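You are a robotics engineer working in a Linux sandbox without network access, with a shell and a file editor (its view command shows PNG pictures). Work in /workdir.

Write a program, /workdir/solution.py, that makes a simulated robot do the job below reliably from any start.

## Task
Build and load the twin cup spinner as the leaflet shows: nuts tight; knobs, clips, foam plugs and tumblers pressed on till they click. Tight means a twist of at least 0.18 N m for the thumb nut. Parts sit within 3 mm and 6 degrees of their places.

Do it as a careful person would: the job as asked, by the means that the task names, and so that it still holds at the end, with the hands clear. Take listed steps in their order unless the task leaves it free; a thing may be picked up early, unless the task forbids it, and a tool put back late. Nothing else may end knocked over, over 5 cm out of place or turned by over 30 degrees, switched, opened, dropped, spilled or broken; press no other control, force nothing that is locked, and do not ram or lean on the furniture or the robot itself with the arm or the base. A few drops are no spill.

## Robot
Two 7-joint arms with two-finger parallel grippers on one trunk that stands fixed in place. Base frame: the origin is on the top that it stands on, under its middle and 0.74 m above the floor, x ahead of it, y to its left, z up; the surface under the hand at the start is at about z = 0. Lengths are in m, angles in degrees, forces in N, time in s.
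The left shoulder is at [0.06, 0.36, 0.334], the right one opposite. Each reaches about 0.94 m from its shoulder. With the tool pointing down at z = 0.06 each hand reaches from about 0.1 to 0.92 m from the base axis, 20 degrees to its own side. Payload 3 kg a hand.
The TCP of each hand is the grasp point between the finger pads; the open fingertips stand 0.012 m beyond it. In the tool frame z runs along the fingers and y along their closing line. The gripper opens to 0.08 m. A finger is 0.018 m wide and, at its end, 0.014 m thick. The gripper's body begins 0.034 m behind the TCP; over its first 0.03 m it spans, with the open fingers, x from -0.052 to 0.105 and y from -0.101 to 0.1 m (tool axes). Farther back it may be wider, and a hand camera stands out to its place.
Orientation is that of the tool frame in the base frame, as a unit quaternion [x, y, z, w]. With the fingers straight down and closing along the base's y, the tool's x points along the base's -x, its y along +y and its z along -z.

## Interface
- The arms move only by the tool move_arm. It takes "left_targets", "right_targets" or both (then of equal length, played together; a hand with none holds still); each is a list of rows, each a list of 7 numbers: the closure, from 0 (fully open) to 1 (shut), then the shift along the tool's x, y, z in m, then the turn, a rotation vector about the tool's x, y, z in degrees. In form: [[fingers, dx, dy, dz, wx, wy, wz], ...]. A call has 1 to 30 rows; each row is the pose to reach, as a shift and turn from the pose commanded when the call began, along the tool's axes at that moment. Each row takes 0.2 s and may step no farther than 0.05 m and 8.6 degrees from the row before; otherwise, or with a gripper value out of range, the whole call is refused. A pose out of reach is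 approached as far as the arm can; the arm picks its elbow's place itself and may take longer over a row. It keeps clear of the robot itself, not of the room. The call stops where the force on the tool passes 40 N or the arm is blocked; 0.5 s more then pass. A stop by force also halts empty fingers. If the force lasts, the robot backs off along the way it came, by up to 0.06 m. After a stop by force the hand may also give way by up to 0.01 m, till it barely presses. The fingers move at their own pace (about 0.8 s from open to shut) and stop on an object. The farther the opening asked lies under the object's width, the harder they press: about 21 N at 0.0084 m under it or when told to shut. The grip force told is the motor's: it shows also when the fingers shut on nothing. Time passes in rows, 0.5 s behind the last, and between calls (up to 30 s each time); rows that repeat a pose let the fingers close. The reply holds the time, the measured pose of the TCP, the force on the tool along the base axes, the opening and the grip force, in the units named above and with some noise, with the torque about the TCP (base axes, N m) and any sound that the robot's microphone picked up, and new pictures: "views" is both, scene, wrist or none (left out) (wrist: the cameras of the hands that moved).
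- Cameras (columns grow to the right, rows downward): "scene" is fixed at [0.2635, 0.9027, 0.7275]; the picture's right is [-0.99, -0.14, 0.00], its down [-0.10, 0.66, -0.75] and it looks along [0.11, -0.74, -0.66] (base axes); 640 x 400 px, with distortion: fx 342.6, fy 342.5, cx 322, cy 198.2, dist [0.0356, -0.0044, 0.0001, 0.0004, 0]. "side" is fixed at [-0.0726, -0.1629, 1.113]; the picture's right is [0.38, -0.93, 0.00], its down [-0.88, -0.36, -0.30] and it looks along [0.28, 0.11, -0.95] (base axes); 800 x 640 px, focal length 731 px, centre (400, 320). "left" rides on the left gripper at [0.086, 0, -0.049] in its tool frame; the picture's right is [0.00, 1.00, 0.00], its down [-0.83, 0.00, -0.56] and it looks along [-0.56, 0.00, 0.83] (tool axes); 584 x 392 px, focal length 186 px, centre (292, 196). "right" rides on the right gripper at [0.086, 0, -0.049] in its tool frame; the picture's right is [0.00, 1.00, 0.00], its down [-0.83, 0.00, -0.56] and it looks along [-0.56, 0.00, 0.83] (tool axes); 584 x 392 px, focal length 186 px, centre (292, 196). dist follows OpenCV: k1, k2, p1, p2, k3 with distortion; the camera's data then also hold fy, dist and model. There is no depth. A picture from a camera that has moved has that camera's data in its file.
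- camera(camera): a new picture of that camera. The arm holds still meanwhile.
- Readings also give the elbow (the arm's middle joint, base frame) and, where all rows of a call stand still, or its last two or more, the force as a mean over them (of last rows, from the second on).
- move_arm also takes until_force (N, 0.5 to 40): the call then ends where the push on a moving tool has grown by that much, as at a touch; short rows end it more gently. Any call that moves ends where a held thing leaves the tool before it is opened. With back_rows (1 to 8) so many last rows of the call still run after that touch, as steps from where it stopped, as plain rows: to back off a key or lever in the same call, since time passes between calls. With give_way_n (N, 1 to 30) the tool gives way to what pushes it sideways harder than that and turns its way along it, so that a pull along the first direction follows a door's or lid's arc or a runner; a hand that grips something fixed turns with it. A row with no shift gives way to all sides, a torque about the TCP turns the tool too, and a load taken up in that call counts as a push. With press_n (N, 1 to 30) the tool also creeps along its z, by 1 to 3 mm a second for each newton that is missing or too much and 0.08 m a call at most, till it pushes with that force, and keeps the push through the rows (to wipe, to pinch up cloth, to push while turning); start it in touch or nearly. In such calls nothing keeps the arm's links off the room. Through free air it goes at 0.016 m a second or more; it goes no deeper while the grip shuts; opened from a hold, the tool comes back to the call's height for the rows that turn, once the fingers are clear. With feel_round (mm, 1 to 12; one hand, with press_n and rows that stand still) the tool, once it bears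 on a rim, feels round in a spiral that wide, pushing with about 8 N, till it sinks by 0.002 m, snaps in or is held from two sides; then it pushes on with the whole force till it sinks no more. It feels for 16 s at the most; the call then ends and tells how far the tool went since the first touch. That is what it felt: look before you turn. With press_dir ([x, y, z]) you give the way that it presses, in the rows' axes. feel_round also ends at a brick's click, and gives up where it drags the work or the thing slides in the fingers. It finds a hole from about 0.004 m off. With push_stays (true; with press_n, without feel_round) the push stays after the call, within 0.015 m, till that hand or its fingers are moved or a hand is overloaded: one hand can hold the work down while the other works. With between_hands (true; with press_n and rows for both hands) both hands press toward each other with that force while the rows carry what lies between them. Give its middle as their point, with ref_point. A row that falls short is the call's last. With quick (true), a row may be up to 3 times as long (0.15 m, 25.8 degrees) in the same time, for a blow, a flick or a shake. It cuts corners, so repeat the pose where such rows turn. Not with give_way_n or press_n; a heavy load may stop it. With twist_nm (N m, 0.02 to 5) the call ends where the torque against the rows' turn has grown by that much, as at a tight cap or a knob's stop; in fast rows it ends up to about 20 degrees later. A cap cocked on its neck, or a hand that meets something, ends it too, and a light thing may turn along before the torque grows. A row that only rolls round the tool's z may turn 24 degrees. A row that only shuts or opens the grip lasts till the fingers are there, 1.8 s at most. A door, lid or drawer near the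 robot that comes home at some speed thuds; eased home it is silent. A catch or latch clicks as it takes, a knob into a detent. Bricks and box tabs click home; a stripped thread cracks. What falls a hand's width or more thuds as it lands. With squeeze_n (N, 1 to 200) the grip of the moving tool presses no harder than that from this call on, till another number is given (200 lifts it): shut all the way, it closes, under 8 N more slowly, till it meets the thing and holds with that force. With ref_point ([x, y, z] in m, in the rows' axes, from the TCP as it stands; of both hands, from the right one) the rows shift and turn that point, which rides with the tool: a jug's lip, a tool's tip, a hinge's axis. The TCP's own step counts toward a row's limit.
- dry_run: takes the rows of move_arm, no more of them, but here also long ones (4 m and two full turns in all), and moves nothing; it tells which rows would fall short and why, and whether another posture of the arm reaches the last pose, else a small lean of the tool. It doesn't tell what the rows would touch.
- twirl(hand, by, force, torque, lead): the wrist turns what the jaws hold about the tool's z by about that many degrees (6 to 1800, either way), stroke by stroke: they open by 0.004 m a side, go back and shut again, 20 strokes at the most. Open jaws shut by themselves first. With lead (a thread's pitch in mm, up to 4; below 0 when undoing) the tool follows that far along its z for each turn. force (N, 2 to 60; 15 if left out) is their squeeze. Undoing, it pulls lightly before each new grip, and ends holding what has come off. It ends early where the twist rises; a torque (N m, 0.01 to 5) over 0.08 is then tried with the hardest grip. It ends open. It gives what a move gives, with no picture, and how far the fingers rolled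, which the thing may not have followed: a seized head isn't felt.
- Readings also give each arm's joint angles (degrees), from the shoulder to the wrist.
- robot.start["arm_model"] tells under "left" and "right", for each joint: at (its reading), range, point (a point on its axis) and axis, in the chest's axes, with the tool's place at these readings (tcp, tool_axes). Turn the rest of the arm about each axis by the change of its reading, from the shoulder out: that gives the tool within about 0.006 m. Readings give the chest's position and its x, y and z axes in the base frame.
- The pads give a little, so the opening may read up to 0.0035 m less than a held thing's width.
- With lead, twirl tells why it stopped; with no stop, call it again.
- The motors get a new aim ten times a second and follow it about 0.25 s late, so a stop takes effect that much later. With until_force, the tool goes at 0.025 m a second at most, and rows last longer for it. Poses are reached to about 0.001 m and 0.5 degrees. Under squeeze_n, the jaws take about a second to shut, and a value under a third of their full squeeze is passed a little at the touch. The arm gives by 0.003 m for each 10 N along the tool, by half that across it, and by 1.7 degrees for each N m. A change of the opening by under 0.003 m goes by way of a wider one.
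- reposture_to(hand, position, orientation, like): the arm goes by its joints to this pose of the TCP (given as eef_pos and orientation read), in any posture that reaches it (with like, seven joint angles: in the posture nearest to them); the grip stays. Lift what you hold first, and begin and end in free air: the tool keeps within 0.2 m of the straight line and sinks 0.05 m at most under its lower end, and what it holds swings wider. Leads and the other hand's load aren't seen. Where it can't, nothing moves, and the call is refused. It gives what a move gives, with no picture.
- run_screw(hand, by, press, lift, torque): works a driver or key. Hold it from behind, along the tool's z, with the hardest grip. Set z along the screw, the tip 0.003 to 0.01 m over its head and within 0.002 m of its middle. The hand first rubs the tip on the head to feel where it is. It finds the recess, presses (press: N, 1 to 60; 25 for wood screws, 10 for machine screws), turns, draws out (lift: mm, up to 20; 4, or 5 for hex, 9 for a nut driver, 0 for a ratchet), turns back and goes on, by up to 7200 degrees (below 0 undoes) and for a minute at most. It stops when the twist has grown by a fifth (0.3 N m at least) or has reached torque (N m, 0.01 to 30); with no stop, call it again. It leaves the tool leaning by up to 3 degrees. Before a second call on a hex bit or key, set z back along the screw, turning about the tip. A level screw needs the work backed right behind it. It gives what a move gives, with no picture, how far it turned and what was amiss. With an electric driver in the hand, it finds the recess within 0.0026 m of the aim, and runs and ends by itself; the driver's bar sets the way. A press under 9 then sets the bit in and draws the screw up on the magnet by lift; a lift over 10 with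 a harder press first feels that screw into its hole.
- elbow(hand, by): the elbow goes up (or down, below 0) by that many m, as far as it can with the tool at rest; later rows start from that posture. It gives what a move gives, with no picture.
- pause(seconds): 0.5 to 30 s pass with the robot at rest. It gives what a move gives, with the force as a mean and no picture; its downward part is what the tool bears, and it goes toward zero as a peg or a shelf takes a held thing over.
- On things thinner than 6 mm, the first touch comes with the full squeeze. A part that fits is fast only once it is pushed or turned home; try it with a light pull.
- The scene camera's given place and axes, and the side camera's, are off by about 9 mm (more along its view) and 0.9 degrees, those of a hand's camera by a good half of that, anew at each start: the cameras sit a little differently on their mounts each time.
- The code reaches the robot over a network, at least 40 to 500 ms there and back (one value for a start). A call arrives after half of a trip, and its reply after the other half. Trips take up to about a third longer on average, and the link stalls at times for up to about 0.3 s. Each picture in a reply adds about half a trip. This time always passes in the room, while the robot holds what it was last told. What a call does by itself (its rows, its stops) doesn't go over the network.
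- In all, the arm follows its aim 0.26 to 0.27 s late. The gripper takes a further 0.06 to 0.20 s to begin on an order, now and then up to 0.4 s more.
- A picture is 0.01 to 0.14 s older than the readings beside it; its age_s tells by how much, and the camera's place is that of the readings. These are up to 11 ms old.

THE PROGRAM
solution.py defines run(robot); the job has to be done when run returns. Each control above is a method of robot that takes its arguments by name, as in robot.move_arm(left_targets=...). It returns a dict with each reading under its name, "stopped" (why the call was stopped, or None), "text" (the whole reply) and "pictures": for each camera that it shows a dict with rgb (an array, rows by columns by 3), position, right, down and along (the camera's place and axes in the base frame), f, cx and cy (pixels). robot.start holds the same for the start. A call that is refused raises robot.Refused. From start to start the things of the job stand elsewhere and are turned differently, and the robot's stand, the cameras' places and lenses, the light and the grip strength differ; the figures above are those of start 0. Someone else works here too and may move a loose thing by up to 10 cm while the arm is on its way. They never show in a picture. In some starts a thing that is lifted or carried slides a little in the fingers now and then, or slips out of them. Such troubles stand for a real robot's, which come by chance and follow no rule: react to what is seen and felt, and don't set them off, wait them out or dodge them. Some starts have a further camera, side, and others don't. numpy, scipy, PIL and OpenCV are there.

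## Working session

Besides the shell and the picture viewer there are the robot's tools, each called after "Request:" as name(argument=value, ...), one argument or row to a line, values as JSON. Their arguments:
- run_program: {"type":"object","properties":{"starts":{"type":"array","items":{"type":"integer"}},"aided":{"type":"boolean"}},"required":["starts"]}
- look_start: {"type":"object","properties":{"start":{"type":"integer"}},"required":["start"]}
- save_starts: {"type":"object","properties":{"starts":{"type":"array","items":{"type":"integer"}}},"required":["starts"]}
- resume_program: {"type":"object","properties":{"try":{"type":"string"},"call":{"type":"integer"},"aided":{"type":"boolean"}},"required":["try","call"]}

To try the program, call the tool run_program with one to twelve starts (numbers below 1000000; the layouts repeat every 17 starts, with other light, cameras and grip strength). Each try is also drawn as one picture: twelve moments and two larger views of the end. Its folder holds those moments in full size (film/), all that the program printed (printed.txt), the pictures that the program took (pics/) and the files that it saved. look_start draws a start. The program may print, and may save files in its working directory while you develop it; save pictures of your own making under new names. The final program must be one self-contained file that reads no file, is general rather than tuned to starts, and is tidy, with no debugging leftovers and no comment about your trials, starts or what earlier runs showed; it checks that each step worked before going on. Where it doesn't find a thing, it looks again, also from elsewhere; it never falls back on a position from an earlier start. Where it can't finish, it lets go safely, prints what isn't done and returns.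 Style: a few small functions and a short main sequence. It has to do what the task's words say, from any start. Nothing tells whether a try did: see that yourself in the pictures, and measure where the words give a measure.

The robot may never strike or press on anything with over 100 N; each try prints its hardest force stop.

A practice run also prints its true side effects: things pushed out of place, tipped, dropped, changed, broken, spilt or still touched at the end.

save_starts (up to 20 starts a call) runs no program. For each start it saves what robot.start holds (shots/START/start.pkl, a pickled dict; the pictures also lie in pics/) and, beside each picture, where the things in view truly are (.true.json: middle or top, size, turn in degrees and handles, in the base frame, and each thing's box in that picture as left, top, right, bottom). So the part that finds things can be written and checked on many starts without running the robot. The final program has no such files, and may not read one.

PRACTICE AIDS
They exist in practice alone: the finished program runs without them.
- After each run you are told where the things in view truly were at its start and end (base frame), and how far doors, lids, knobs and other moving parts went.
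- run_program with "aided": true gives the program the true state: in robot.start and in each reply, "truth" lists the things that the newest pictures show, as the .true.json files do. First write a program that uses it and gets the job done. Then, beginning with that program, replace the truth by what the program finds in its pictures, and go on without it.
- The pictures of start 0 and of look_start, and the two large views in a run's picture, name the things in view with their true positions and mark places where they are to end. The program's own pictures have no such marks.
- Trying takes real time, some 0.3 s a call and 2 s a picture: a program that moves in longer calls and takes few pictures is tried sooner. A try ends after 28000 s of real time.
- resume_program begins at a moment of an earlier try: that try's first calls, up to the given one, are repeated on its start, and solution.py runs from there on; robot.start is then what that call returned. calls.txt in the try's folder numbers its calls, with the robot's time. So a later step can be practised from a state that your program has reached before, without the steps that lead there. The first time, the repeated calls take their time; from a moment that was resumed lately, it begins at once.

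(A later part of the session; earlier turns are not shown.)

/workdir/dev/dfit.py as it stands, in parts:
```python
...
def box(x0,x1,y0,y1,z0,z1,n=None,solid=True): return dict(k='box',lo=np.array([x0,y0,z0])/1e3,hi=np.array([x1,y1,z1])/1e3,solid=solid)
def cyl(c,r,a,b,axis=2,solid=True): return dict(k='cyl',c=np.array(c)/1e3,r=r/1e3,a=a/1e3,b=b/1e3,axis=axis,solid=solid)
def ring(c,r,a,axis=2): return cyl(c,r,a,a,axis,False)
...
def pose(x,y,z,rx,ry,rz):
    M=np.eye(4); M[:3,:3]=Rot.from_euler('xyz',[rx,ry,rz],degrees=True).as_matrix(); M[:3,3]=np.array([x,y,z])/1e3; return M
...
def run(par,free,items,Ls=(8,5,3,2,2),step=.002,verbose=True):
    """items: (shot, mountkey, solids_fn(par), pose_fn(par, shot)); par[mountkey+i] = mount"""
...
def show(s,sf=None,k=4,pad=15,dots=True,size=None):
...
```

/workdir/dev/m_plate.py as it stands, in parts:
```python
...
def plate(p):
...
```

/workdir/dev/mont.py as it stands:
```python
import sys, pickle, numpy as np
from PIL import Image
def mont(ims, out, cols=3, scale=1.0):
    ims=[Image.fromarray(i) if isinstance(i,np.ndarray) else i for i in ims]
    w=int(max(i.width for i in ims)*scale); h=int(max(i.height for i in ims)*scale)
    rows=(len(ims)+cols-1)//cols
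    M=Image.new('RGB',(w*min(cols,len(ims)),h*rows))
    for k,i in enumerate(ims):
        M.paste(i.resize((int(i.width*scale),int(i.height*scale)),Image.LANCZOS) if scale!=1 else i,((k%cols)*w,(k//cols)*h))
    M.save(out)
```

View /workdir/v/a.png

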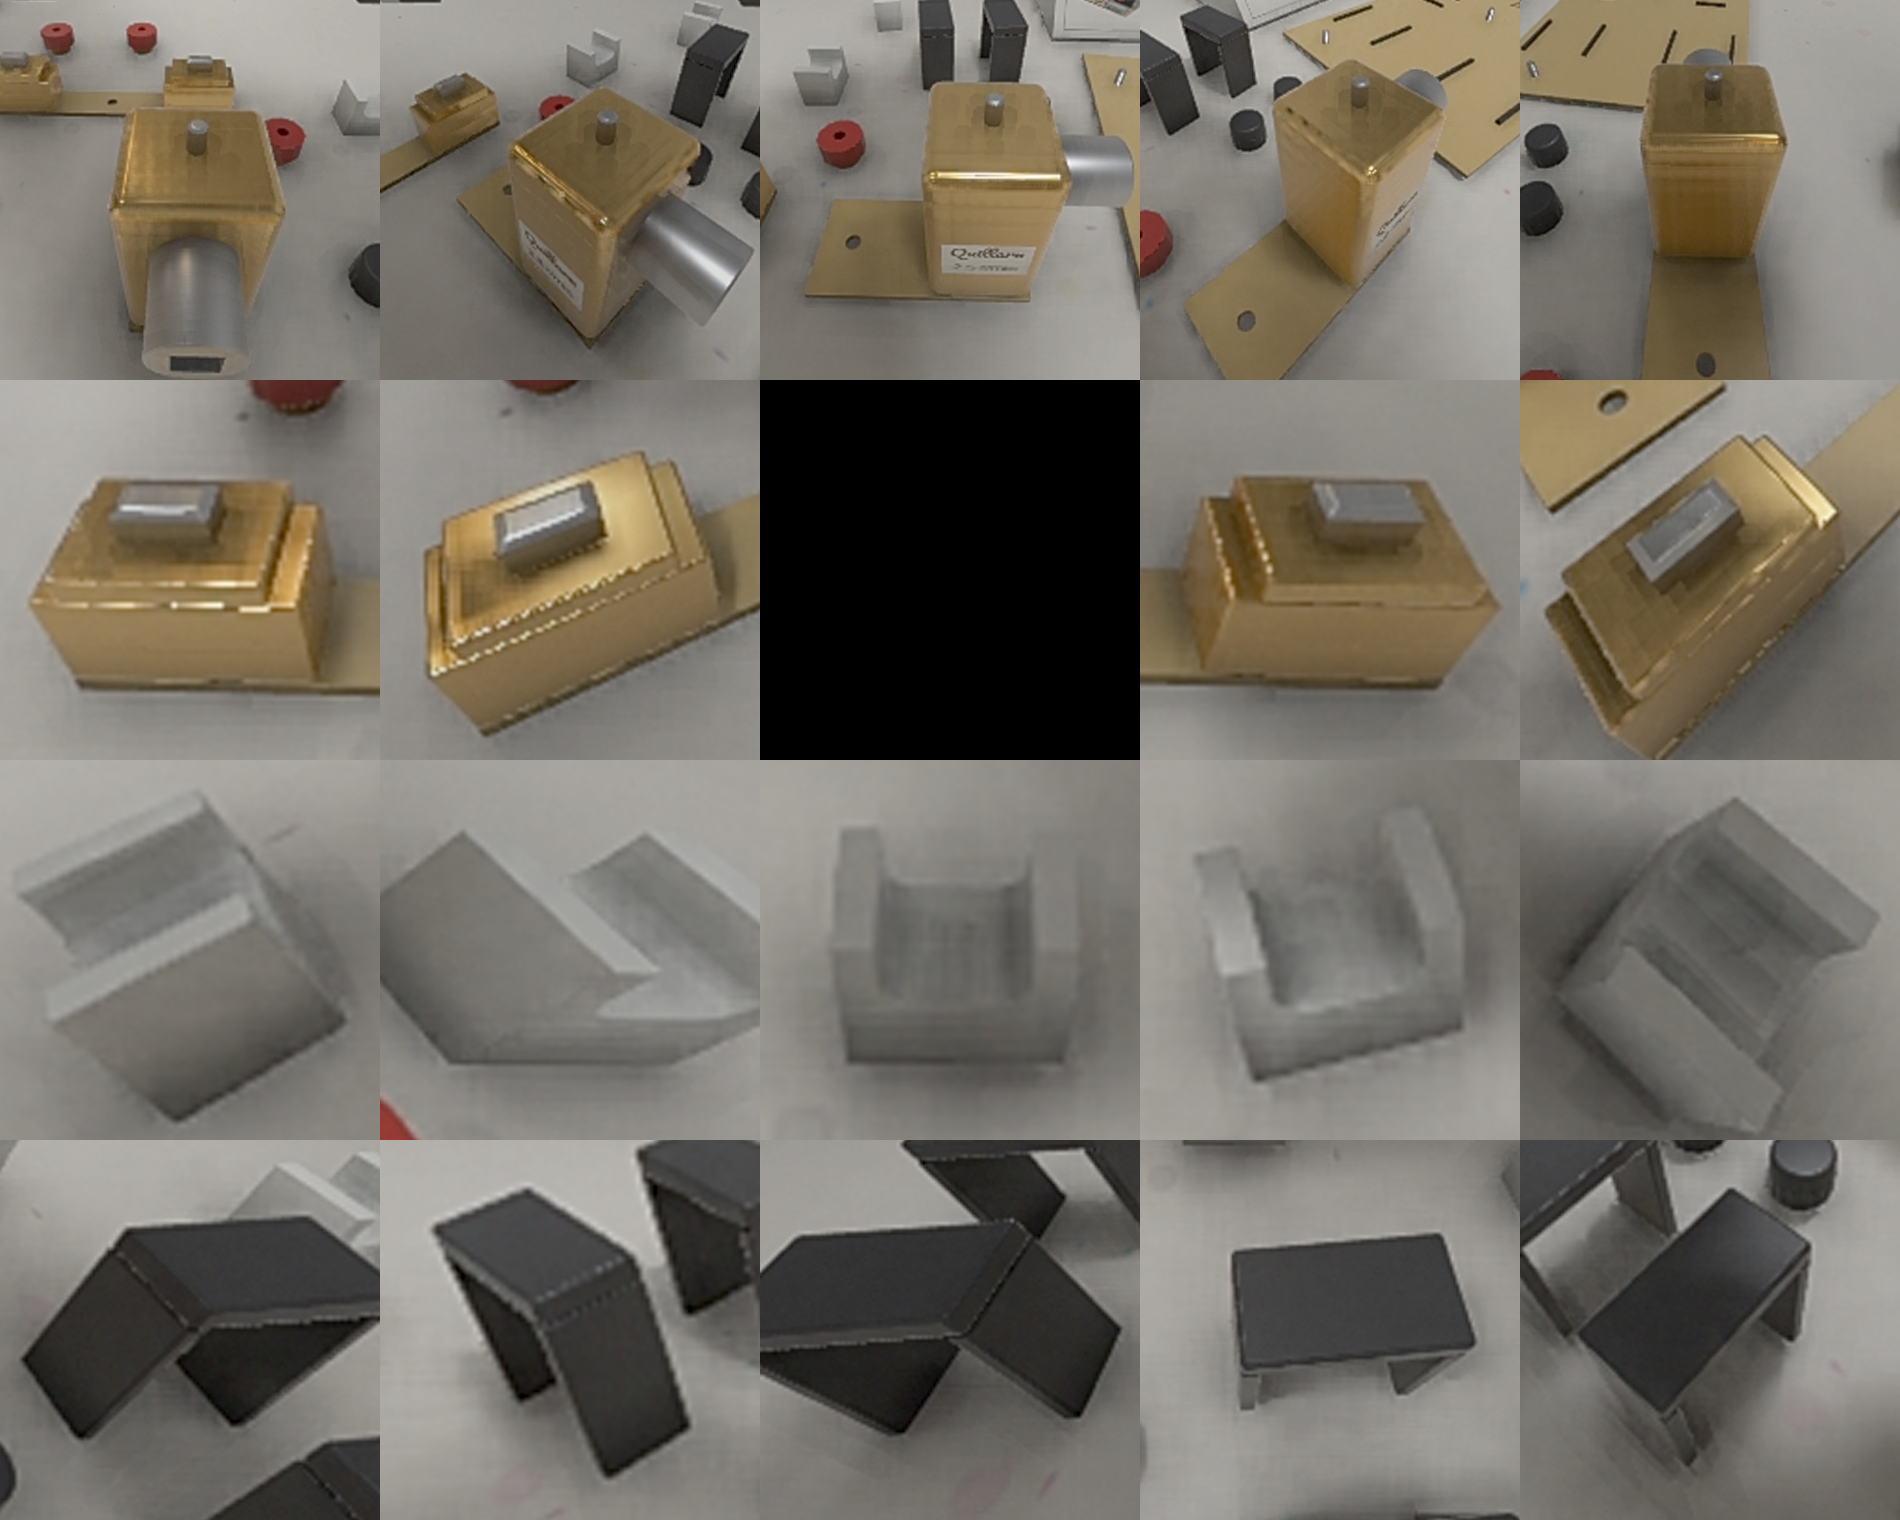

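```bash
cd /workdir/dev && cat > m_parts.py <<'E'
from dfit import *
def motor(p):
    return [box(-62,p['fx1'],-24,24,0,p['ft']),box(p['hx0'],p['hx1'],-p['hw'],p['hw'],p['ft'],p['hh']),
            cyl((0,p['az']),p['cr'],p['hx1'],p['cx1'],0),cyl((p['kx'],0),p['kr'],p['hh'],p['kh']),ring((p['ox'],0),p['or'],p['ft']),
            box(p['cx1'],p['cx1'],-p['sq'],p['sq'],p['az']-p['sq'],p['az']+p['sq'],solid=False)]
PM={'fx1':38,'ft':3,'hx0':-10,'hx1':36,'hw':22,'hh':84,'az':62,'cr':14,'cx1':62,'kx':13,'kr':3,'kh':96,'ox':-42,'or':3.5,'sq':7}
def bridge(p):
    S=[box(-12,12,-83,83,0,p['bt']),ring((0,0),p['bor'],p['bt'])]
    for y in (-60,60):
        S+=[box(-12,12,y-p['b1'],y+p['b1'],p['bt'],p['bh1']),box(-12,12,y-p['b2'],y+p['b2'],p['bh1'],p['bh2']),box(-p['kx2'],p['kx2'],y-p['ky2'],y+p['ky2'],p['bh2'],p['bh3'])]
    return S
PB=dict(bt=3,bor=3.5,b1=23,bh1=28,b2=18,bh2=36,kx2=4,ky2=8,bh3=42)
def saddle(p):
    return [box(-12,12,-18,18,0,p['sf'])]+[box(-12,12,a,b,p['sf'],p['sH']) for a,b in ((-18,-p['si']),(p['si'],18))]
PS=dict(sf=14,si=11.5,sH=30)
def clip(p):
    return [box(-p['cw'],p['cw'],-p['co'],p['co'],p['cf'],p['cH'])]+[box(-p['cw'],p['cw'],a,b,0,p['cf']) for a,b in ((-p['co'],-p['ci']),(p['ci'],p['co']))]
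PC=dict(cf=48,ci=19,co=23,cw=12,cH=53)
def knob(p): return [cyl((0,0),p['kR'],0,p['kH'])]
PK=dict(kR=11,kH=18)
def nut(p): return [cyl((0,0),p['nr0'],0,p['nh0']),cyl((0,0),p['nr'],p['nh0'],p['nh']),ring((0,0),p['nb'],p['nh'])]
PN=dict(nr0=11,nh0=6,nr=14,nh=18,nb=3.2)
E
python3 - <<'E'
from m_parts import *
from mont import mont
S=pickle.load(open('/workdir/runs/004_start3/shots.pkl','rb'))
par=pickle.load(open('par3.pkl','rb')); par.update(L0=7.25,L1=2.15,L2=2.5)
pf=lambda p,s:pose(p['x'],p['y'],0.3,0,0,p['a'])
ims=[]
for f,P,x0,idx in ((motor,PM,(329.5,82,-91),(14,15,16,17,18,19)),(bridge,PB,(277.5,191,-91),(20,21,23,25,26,27,16)),(saddle,PS,(450.5,175,-90),(17,20,21,26,27,31)),(clip,PC,(475.5,94,-84),(14,15,16,17,18,26,27,31)),(knob,PK,(413.5,68,0),(14,18,19,26,27,31))):
    p=dict(par,**P,x=x0[0],y=x0[1],a=x0[2]); items=[(S[i],'L',f,pf) for i in idx]
    p=run(p,['x','y','a']+list(P),items,(8,8,6,6,5,4,3,2,2),step=.002)
    ims+=[show(S[i],f,size=380,pad=6) for i in idx[:5]]
mont(ims,'/workdir/v/a.png',5)
E
```

```text
n 2445 med 0.344 x=329.40 y=81.87 a=-90.49 fx1=34.30 ft=2.96 hx0=-6.91 hx1=34.38 hw=22.44 hh=83.17 az=60.92 cr=12.79 cx1=61.10 kx=13.66 kr=1.36 kh=92.56 ox=-46.30 or=3.65 sq=6.19
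n 3717 med 0.31 x=277.69 y=190.69 a=-90.56 bt=3.04 bor=3.55 b1=22.23 bh1=27.41 b2=17.58 bh2=32.49 kx2=3.96 ky2=7.96 bh3=39.64
n 1192 med 0.305 x=450.97 y=175.43 a=-89.64 sf=13.44 si=11.45 sH=28.43
n 1924 med 0.29 x=475.50 y=94.14 a=-84.32 cf=45.07 ci=19.20 co=22.66 cw=11.73 cH=50.77
n 380 med 0.323 x=413.81 y=67.57 a=0.03 kR=10.64 kH=15.01
```

View /workdir/v/a.png

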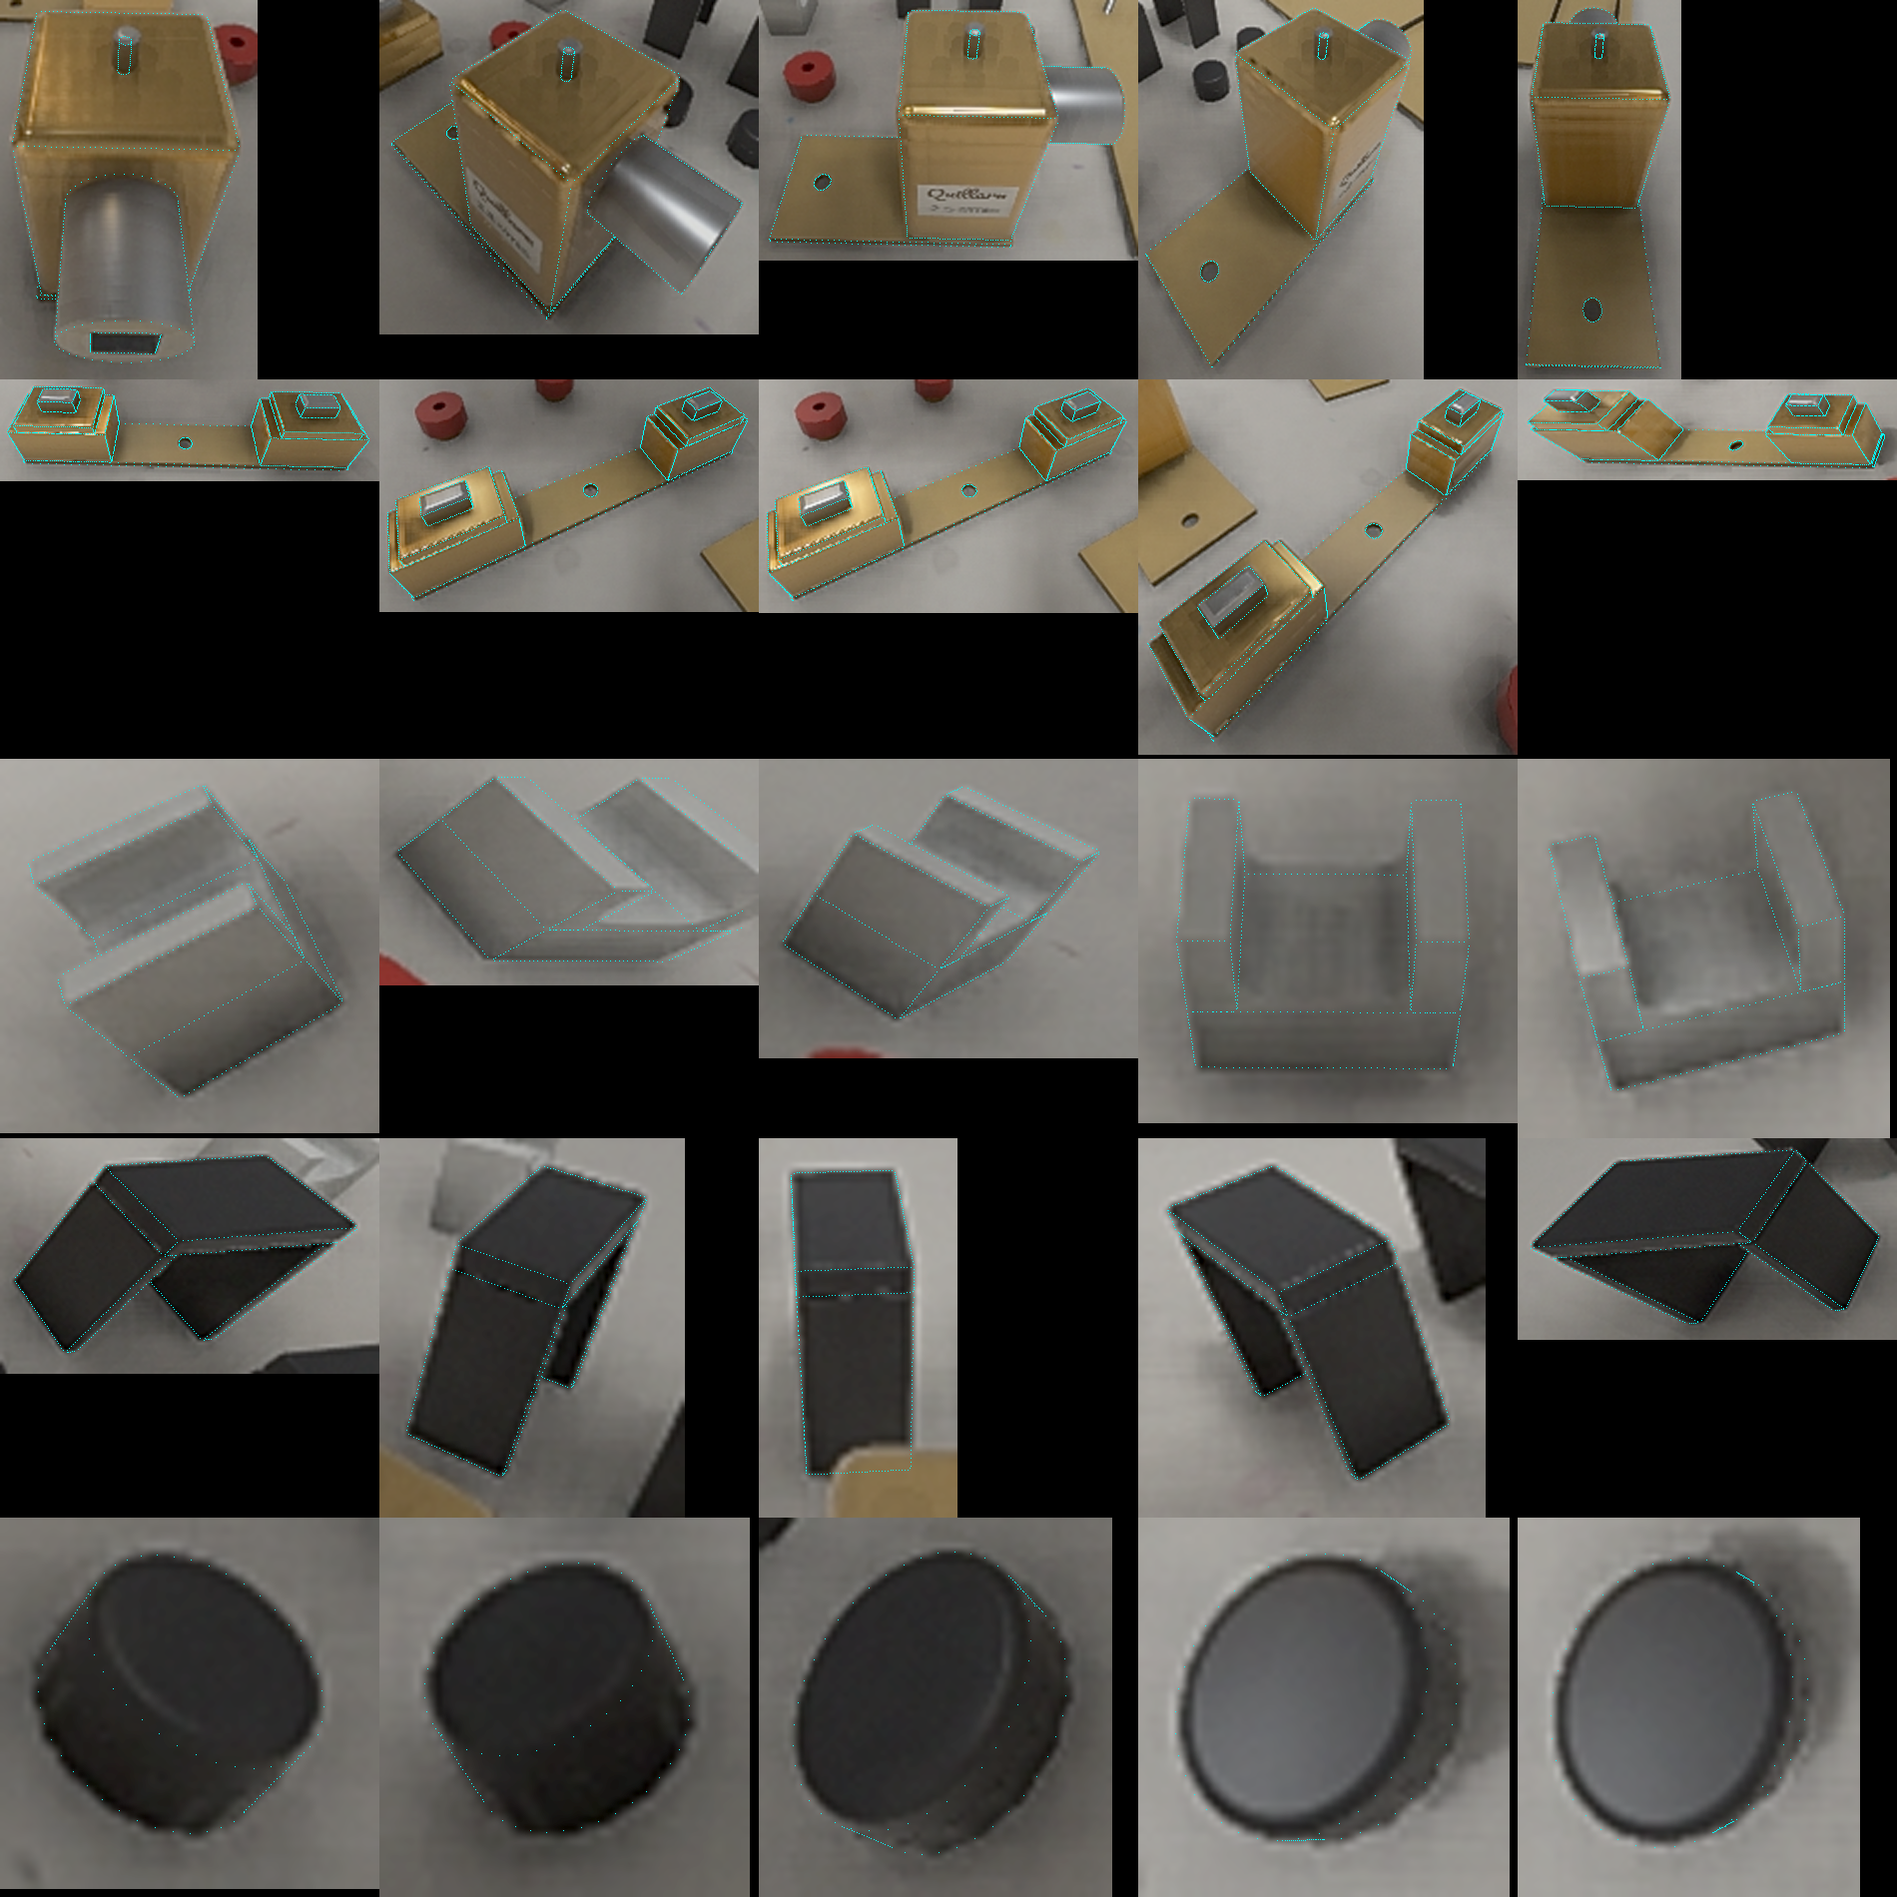

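```bash
cd /workdir
cat > dev/base1.py <<'E'
import numpy as np, pickle, time
from scipy.spatial.transform import Rotation as Rot
SH = {'left': np.array([.06, .36]), 'right': np.array([.06, -.36])}
def Rz(a): return Rot.from_euler('z', a, degrees=True).as_matrix()
def down(yaw=0.0, pitch=0.0, roll=0.0):
    return Rz(yaw) @ np.diag([-1., 1, -1]) @ Rot.from_euler('YX', [pitch, roll], degrees=True).as_matrix()
def wrap(a, mid=0): return (a - mid + 180) % 360 - 180 + mid
def split(R):
    y = R[:, 1]; yaw = np.degrees(np.arctan2(-y[0], y[1])); return yaw, Rot.from_matrix(down(yaw).T @ R).as_rotvec()
CAM = np.array([0.086, 0, -0.049])
def look_pose(target, dist, yaw, pitch, ang=22.0, roll=0.0):
    R = down(yaw, pitch, roll)
    ray = np.array([-np.sin(np.radians(ang)), 0, np.cos(np.radians(ang))])
    return np.array(target) - R @ (CAM + dist * ray), R
def truth(r, name): return [t for t in r['truth'] if name in t['name']]
class Bot:
    def __init__(s, robot):
        s.r = robot; s.last = robot.start; s.shots = []
        s.grip = {h: 0. if s.last[h + '_grasp_force'] < 3 else 1. for h in SH}
    def pose(s, h):
        return np.array(s.last[h + '_eef_pos']), Rot.from_quat(s.last[h + '_orientation']).as_matrix()
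    def call(s, h, rows, **kw):
        s.last = s.r.move_arm(**{h + '_targets': [[float(x) for x in r] for r in rows]}, **kw)
        return s.last
    def path(s, h, poses, hold=0, **kw):
        while poses:
            p0, R0 = s.pose(h); now, poses = poses[:20], poses[20:]
            rows = [[s.grip[h], *(R0.T @ (p - p0)), *Rot.from_matrix(R0.T @ R).as_rotvec(degrees=True)] for p, R in now]
            s.call(h, rows + [rows[-1]] * (0 if poses else hold), **kw)
            if s.last['stopped']:
                if 'until_force' not in kw: print('stopped', h, s.last['stopped'])
                break
        return s.last
    def go(s, h, p=None, R=None, grip=None, step=0.04, turn=7.0, polar=False, **kw):
        p0, R0 = s.pose(h); p = p0 if p is None else np.array(p, float); R = R0 if R is None else R
        if grip is not None: s.grip[h] = grip
        mid = -45 if h == 'left' else 45
        def enc(p, R):
            d = p[:2] - SH[h]; f = np.degrees(np.arctan2(d[1], d[0])); yaw, t = split(R)
            return np.r_[p, np.hypot(*d), f, f + wrap(yaw - f, mid), t]
        a, b = enc(p0, R0), enc(p, R)
        def dec(v):
            q = np.r_[SH[h] + v[3] * Rz(v[4])[:2, 0], v[2]] if polar else v[:3]
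            return q, down(v[5]) @ Rot.from_rotvec(v[6:]).as_matrix()
        L = np.linalg.norm(p - p0) * (1.3 if polar else 1); A = np.hypot(b[5] - a[5], np.degrees(np.linalg.norm(b[6:] - a[6:])))
        n = int(max(1, np.ceil(L / step), np.ceil(A / turn)))
        return s.path(h, [dec(a + (b - a) * k / n) for k in range(1, n + 1)], **kw)
    def exact(s, h, p, R, **kw):
        s.go(h, p, R, **kw); s.go(h, p, R)
        return s.pose(h)[0] - p
    def rel(s, h, d, step=0.04, hold=0, **kw):
        p0, R0 = s.pose(h); d = R0.T @ np.array(d, float); n = int(max(1, np.ceil(np.linalg.norm(d) / step)))
        rows = [[s.grip[h], *(d * k / n), 0, 0, 0] for k in range(1, n + 1)]
        return s.call(h, rows + [rows[-1]] * hold, **kw)
    def jaws(s, h, g, **kw):
        s.grip[h] = g; return s.call(h, [[g, 0, 0, 0, 0, 0, 0]], **kw)
    def shot(s, h, tag=''):
        pic = s.r.camera(camera=h)['pictures'][h]
        s.shots.append(dict(pic, tag=tag, hand=h, poses={k: s.pose(k) for k in SH}, gaps={k: s.last[k + '_finger_gap'] for k in SH}))
        return pic
    def say(s, h, tag=''):
        L = s.last; extra = [l for l in L['text'].split('\n') if not l.startswith(('left', 'right', 'chest', 'clock', 'pictures'))]
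        print(tag, L['clock'], np.round(np.array(L[h + '_eef_pos']) * 1e3, 1), 'F', L[h + '_force'], 'T', L[h + '_torque'], 'gap', L[h + '_finger_gap'], L[h + '_grasp_force'], *extra)
    def save(s, name='shots.pkl'):
        pickle.dump(s.shots, open(name, 'wb'))
E
cat dev/base1.py > solution.py; cat >> solution.py <<'E'

def run(robot):
    b = Bot(robot); h = 'left'
    b.go('right', [0.35, -0.6, 0.33], down(0))
    b.go(h, [0.3, 0.12, 0.2], down(0), grip=1)
    for d in (0.060, 0.048, 0.036, 0.030, 0.025, 0.020, 0.015):
        print(d, b.exact(h, np.array([0.307 - d, 0.125, 0.075]), down(0)).round(4))
        b.rel(h, [0, 0, -0.06], until_force=3, step=0.01); b.say(h, 'probe')
        b.go(h, [0.307 - d, 0.125, 0.075], down(0))
    b.go(h, [0.36, -0.2, 0.15], down(0))
    b.go(h, [0.36, -0.12, 0.03], down(0)); b.rel(h, [0, 0, -0.03], until_force=2, step=0.002); b.say(h, 'plate')
    b.rel(h, [0, 0, 0.05]); b.go(h, [0.22, -0.12, 0.03], down(0)); b.rel(h, [0, 0, -0.03], until_force=2, step=0.002); b.say(h, 'table')
    b.rel(h, [0, 0, 0.2]); b.jaws(h, 0)
    # show things to the right camera
    show = np.array([0.40, -0.12, 0.22])
    def pick(p, yaw, gap, tag):
        b.go(h, [p[0], p[1], 0.16], down(yaw), grip=1 - gap / 0.08)
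        b.exact(h, np.array([p[0], p[1], p[2] + 0.04]), down(yaw)); b.go(h, p, down(yaw), step=0.02); b.jaws(h, 1); b.say(h, 'held ' + tag)
        b.shot(h, tag + ' held')
        b.go(h, [p[0], p[1], 0.16], down(yaw), hold=3); b.say(h, 'lifted')
        for y2, pitch in ((-90, -80), (-90, -45), (-90, 0)):
            b.go(h, show, down(y2, pitch), hold=1)
            b.go('right', *look_pose(show, 0.125, 90, -50, ang=12), hold=1)
            b.shot('right', tag); b.say(h, 'shown')
        b.go('right', [0.4, -0.4, 0.3], down(45))
        b.go(h, [p[0], p[1], 0.16], down(yaw)); b.exact(h, np.array([p[0], p[1], p[2] + 0.01]), down(yaw))
        b.rel(h, [0, 0, -0.015], until_force=2, step=0.003); b.jaws(h, 1 - gap / 0.08); b.go(h, [p[0], p[1], 0.16], down(yaw))
    pick(np.array([0.4504, 0.1754, 0.026]), -90, 0.06, 'saddle')
    pick(np.array([0.4133, 0.0676, 0.0165]), 0, 0.036, 'knob')
    b.save()
E
```

```text
(no output)
```

Request:
run_program(
  starts=[3],
)

```text
start 3: the program ran to its end; ended at 123 s after 84 calls; force stops 1, the hardest at 40 N; side effects: none; picture: runs/005_start3/film.png
truly, at the start (base frame, m): spinner base plate middle [0.371, -0.203, 0.01], turned -98.0 degrees; support bridge middle [0.277, 0.191, 0.021], turned -91.0 degrees; spinner motor middle [0.185, 0.054, 0.048], turned -109.0 degrees; bearing saddle middle [0.45, 0.175, 0.015], turned -90.0 degrees; drip tray middle [0.262, -0.502, 0.008], turned -96.0 degrees; pink collar arm middle [0.478, -0.553, 0.027], turned 159.0 degrees; spinner motor middle [0.329, 0.082, 0.048], turned -91.0 degrees; bearing saddle middle [0.56, 0.145, 0.015], turned -79.0 degrees; drip tray middle [0.356, -0.533, 0.008], turned -94.0 degrees; green collar arm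 middle [0.532, -0.573, 0.027], turned -21.0 degrees; speed knob middle [0.422, 0.027, 0.009], turned -87.0 degrees; keeper clip middle [0.478, 0.044, 0.027], turned -84.0 degrees; pink foam plug middle [0.208, -0.621, 0.064], turned -111.0 degrees; black skinny tumbler middle [0.318, -0.725, 0.065], turned -101.0 degrees; speed knob middle [0.413, 0.068, 0.009], turned -106.0 degrees; keeper clip middle [0.475, 0.094, 0.027], turned -84.0 degrees
truly, at the end (base frame, m): spinner base plate middle [0.371, -0.203, 0.01], turned -98.0 degrees; support bridge middle [0.277, 0.191, 0.021], turned -91.0 degrees; spinner motor middle [0.185, 0.054, 0.048], turned -109.0 degrees; bearing saddle middle [0.448, 0.18, 0.015], turned -90.0 degrees; drip tray middle [0.262, -0.502, 0.008], turned -96.0 degrees; pink collar arm middle [0.478, -0.553, 0.027], turned 159.0 degrees; spinner motor middle [0.317, 0.036, 0.048], turned -27.0 degrees; bearing saddle middle [0.56, 0.145, 0.015], turned -79.0 degrees; drip tray middle [0.356, -0.533, 0.008], turned -94.0 degrees; green collar arm middle [0.532, -0.573, 0.027], turned -21.0 degrees; speed knob middle [0.422, 0.027, 0.009], turned -87.0 degrees; keeper clip middle [0.478, 0.044, 0.027], turned -84.0 degrees; pink foam plug middle [0.208, -0.621, 0.064], turned -111.0 degrees; black skinny tumbler middle [0.318, -0.725, 0.065], turned -101.0 degrees; speed knob middle [0.413, 0.068, 0.009], turned -106.0 degrees; keeper clip middle [0.475, 0.094, 0.027], turned -84.0 degrees
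  15.2] F [-0.8, -0.3, 1.1] T [0.01, 0.0, 0.0] gap 0.0 21.2
0.025 [0.0015 0.0008 0.0003]
probe 33.0 [283.3 124.5  14.5] F [-0.3, -0.2, 0.3] T [-0.02, 0.03, -0.02] gap 0.0 22.0
0.02 [-0.0007  0.     -0.0006]
probe 37.7 [287.9 124.4  50.7] F [0.8, -0.3, -0.2] T [-0.04, 0.02, 0.01] gap 0.0 21.2 stopped in row 4 (left hand): the force on the tool changed by as much as was asked; the commanded pose now lies on the row's line, as far along as the tool got
0.015 [-0.0007 -0.0002 -0.0002]
probe 42.2 [290.1 122.   51.3] F [-0.6, 0.3, 0.8] T [-0.02, 0.02, -0.02] gap 0.0 22.1 stopped in row 4 (left hand): the force on the tool changed by as much as was asked; the commanded pose now lies on the row's line, as far along as the tool got
plate 48.9 [ 362.1 -121.1   22.1] F [1.0, 0.4, -1.0] T [-0.03, -0.06, 0.01] gap 0.0 22.1 stopped in row 6 (left hand): the force on the tool changed by as much as was asked; the commanded pose now lies on the row's line, as far along as the tool got
table 54.1 [ 221.7 -123.3   12.1] F [0.3, -0.4, 1.1] T [-0.05, 0.02, -0.01] gap 0.0 21.4 stopped in row 11 (left hand): the force on the tool changed by as much as was asked; the commanded pose now lies on the row's line, as far along as the tool got
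held saddle 64.4 [451.5 175.   25.6] F [-0.6, 0.1, 0.4] T [-0.01, 0.02, -0.01] gap 0.0355 29.9
lifted 66.4 [450.8 175.2 161.7] F [-0.3, 0.0, -0.7] T [-0.05, 0.01, -0.02] gap 0.0355 29.7
shown 73.4 [ 399.3 -118.4  219.5] F [0.0, 0.5, -0.3] T [-0.02, -0.02, -0.03] gap 0.0355 30.3
shown 76.4 [ 399.3 -120.   220.9] F [-0.1, -0.2, 0.7] T [0.03, -0.01, -0.01] gap 0.0355 29.8
shown 79.4 [ 400.8 -117.6  220.6] F [-2.8, 9.9, -1.0] T [-0.77, -0.18, 0.33] gap 0.0355 29.8
stopped left stopped in row 3 (left hand): the force on the tool passed its limit at 40 N (the readings are from after the stop); the commanded pose is now the measured one
held knob 98.5 [413.5  67.9  36.7] F [0.1, -1.5, 0.4] T [-0.01, 0.04, -0.02] gap 0.0 20.3 stops so far: 1, the hardest at 40 N
lifted 100.6 [412.8  67.6 160.9] F [0.6, -0.2, 0.2] T [0.01, -0.03, 0.02] gap 0.0 20.3 stops so far: 1, the hardest at 40 N
shown 108.1 [ 398.7 -120.9  218.6] F [0.3, 0.5, 0.7] T [0.02, 0.0, -0.03] gap 0.0 20.5 stops so far: 1, the hardest at 40 N
shown 111.1 [ 401.5 -119.3  220.8] F [-0.6, 0.0, 0.1] T [0.01, 0.01, 0.01] gap 0.0 20.3 stops so far: 1, the hardest at 40 N
shown 113.5 [ 399.2 -118.1  219.7] F [-0.6, -0.5, 0.5] T [0.04, -0.03, -0.01] gap 0.0 21.0 stops so far: 1, the hardest at 40 N
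```

```bash
cd /workdir && head -12 runs/005_start3/printed.txt | cut -c1-150; cd dev; python3 - <<'E'
from dfit import *
from mont import mont
S=pickle.load(open('/workdir/runs/005_start3/shots.pkl','rb'))
mont([s['rgb'][::-1,::-1] for s in S[:6]],'/workdir/v/a.png',3,1.1)
E
```

```text
0.06 [ 0.0011 -0.0004 -0.0007]
probe 9.2 [249.2 123.4  17.1] F [0.9, 0.6, 0.4] T [0.04, 0.0, -0.02] gap 0.0 22.1
0.048 [-0.0004  0.0003  0.0003]
probe 15.2 [258.1 125.   16.3] F [1.0, 0.3, 0.0] T [-0.03, -0.01, -0.03] gap 0.0 21.7
0.036 [ 0.0002  0.0011 -0.0005]
probe 21.2 [271.3 127.4  15.2] F [0.5, 0.3, 0.4] T [0.0, -0.01, 0.02] gap 0.0 21.6
0.03 [-0.0007  0.      0.0003]
probe 27.3 [276.7 123.4  15.2] F [-0.8, -0.3, 1.1] T [0.01, 0.0, 0.0] gap 0.0 21.2
0.025 [0.0015 0.0008 0.0003]
probe 33.0 [283.3 124.5  14.5] F [-0.3, -0.2, 0.3] T [-0.02, 0.03, -0.02] gap 0.0 22.0
0.02 [-0.0007  0.     -0.0006]
probe 37.7 [287.9 124.4  50.7] F [0.8, -0.3, -0.2] T [-0.04, 0.02, 0.01] gap 0.0 21.2 stopped in row 4 (left hand): the force on the tool changed by a
```

View /workdir/v/a.png

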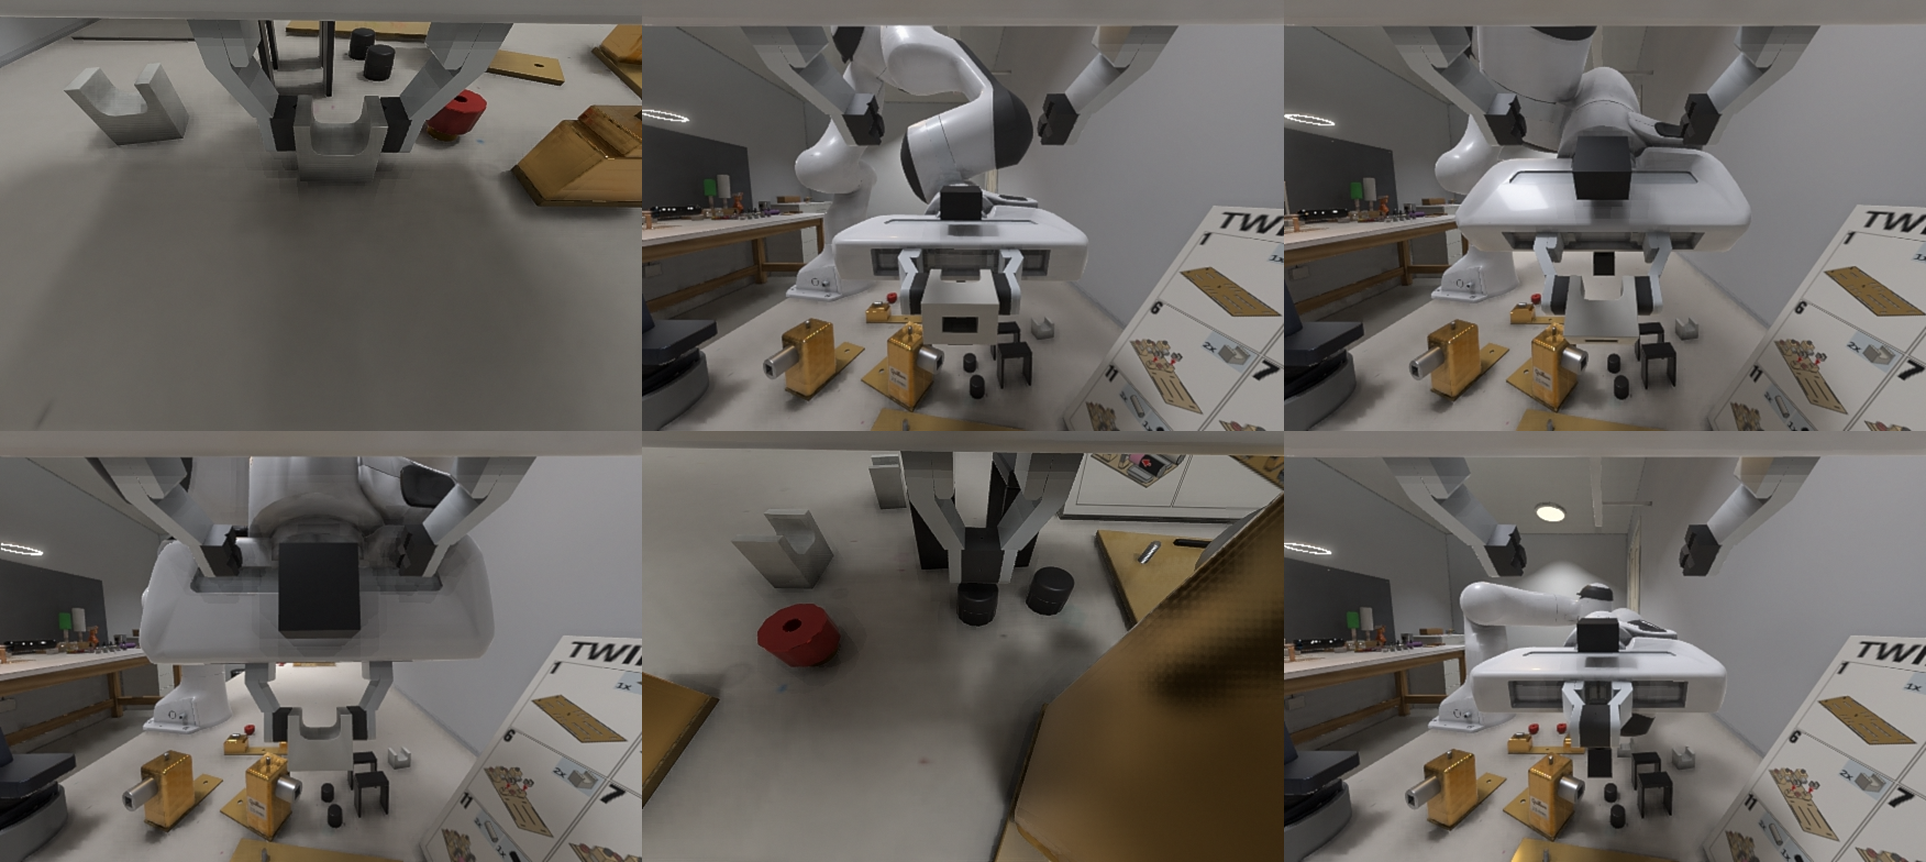

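```bash
cd /workdir && cat dev/base1.py > solution.py; cat >> solution.py <<'E'

def run(robot):
    b = Bot(robot); h = 'left'
    b.go('right', [0.35, -0.6, 0.33], down(0))
    def err(p, R):
        q, Q = b.pose(h); return np.r_[(q - p) * 1e3, Rot.from_matrix(Q @ R.T).as_rotvec(degrees=True)].round(1)
    for p, R in ((np.array([0.36, -0.12, 0.12]), down(-10)), (np.array([0.3, -0.25, 0.06]), down(-40, 10))):
        b.go(h, p, R); print('go', err(p, R))
        for i in range(3):
            b.call(h, [[0] * 7]); print(' still', err(p, R))
        b.last = robot.pause(seconds=3); print(' pause', err(p, R))
        for i in range(6):
            b.go(h, p, R); print(' corr', err(p, R))
        for i in range(3):
            b.call(h, [[0] * 7]); print(' still', err(p, R))
        for i in range(6):
            b.call(h, [[0, 0, 0, 0.002, 0, 0, 0]]); p = p + R[:, 2] * 0.002; print(' step', err(p, R))
        for i in range(6):
            b.call(h, [[0, 0.0003, 0, 0, 0, 0, 0]]); print(' x0.3', err(p, R))
        for i in range(6):
            b.call(h, [[0, 0, 0.0003, 0, 0, 0, 0]]); print(' y0.3', err(p, R))
    show = np.array([0.36, -0.12, 0.22])
    for yaw, pitch in ((0, 0), (-45, 0), (45, 0), (0, -45), (-90, -80), (-90, -45)):
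        b.go(h, show, down(yaw, pitch), hold=1)
        b.go('right', *look_pose(show + [0, 0, 0.04], 0.27, 90, -50, ang=22), hold=1)
        b.shot('right', 'hand')
    b.save()
E
```

```text
(no output)
```

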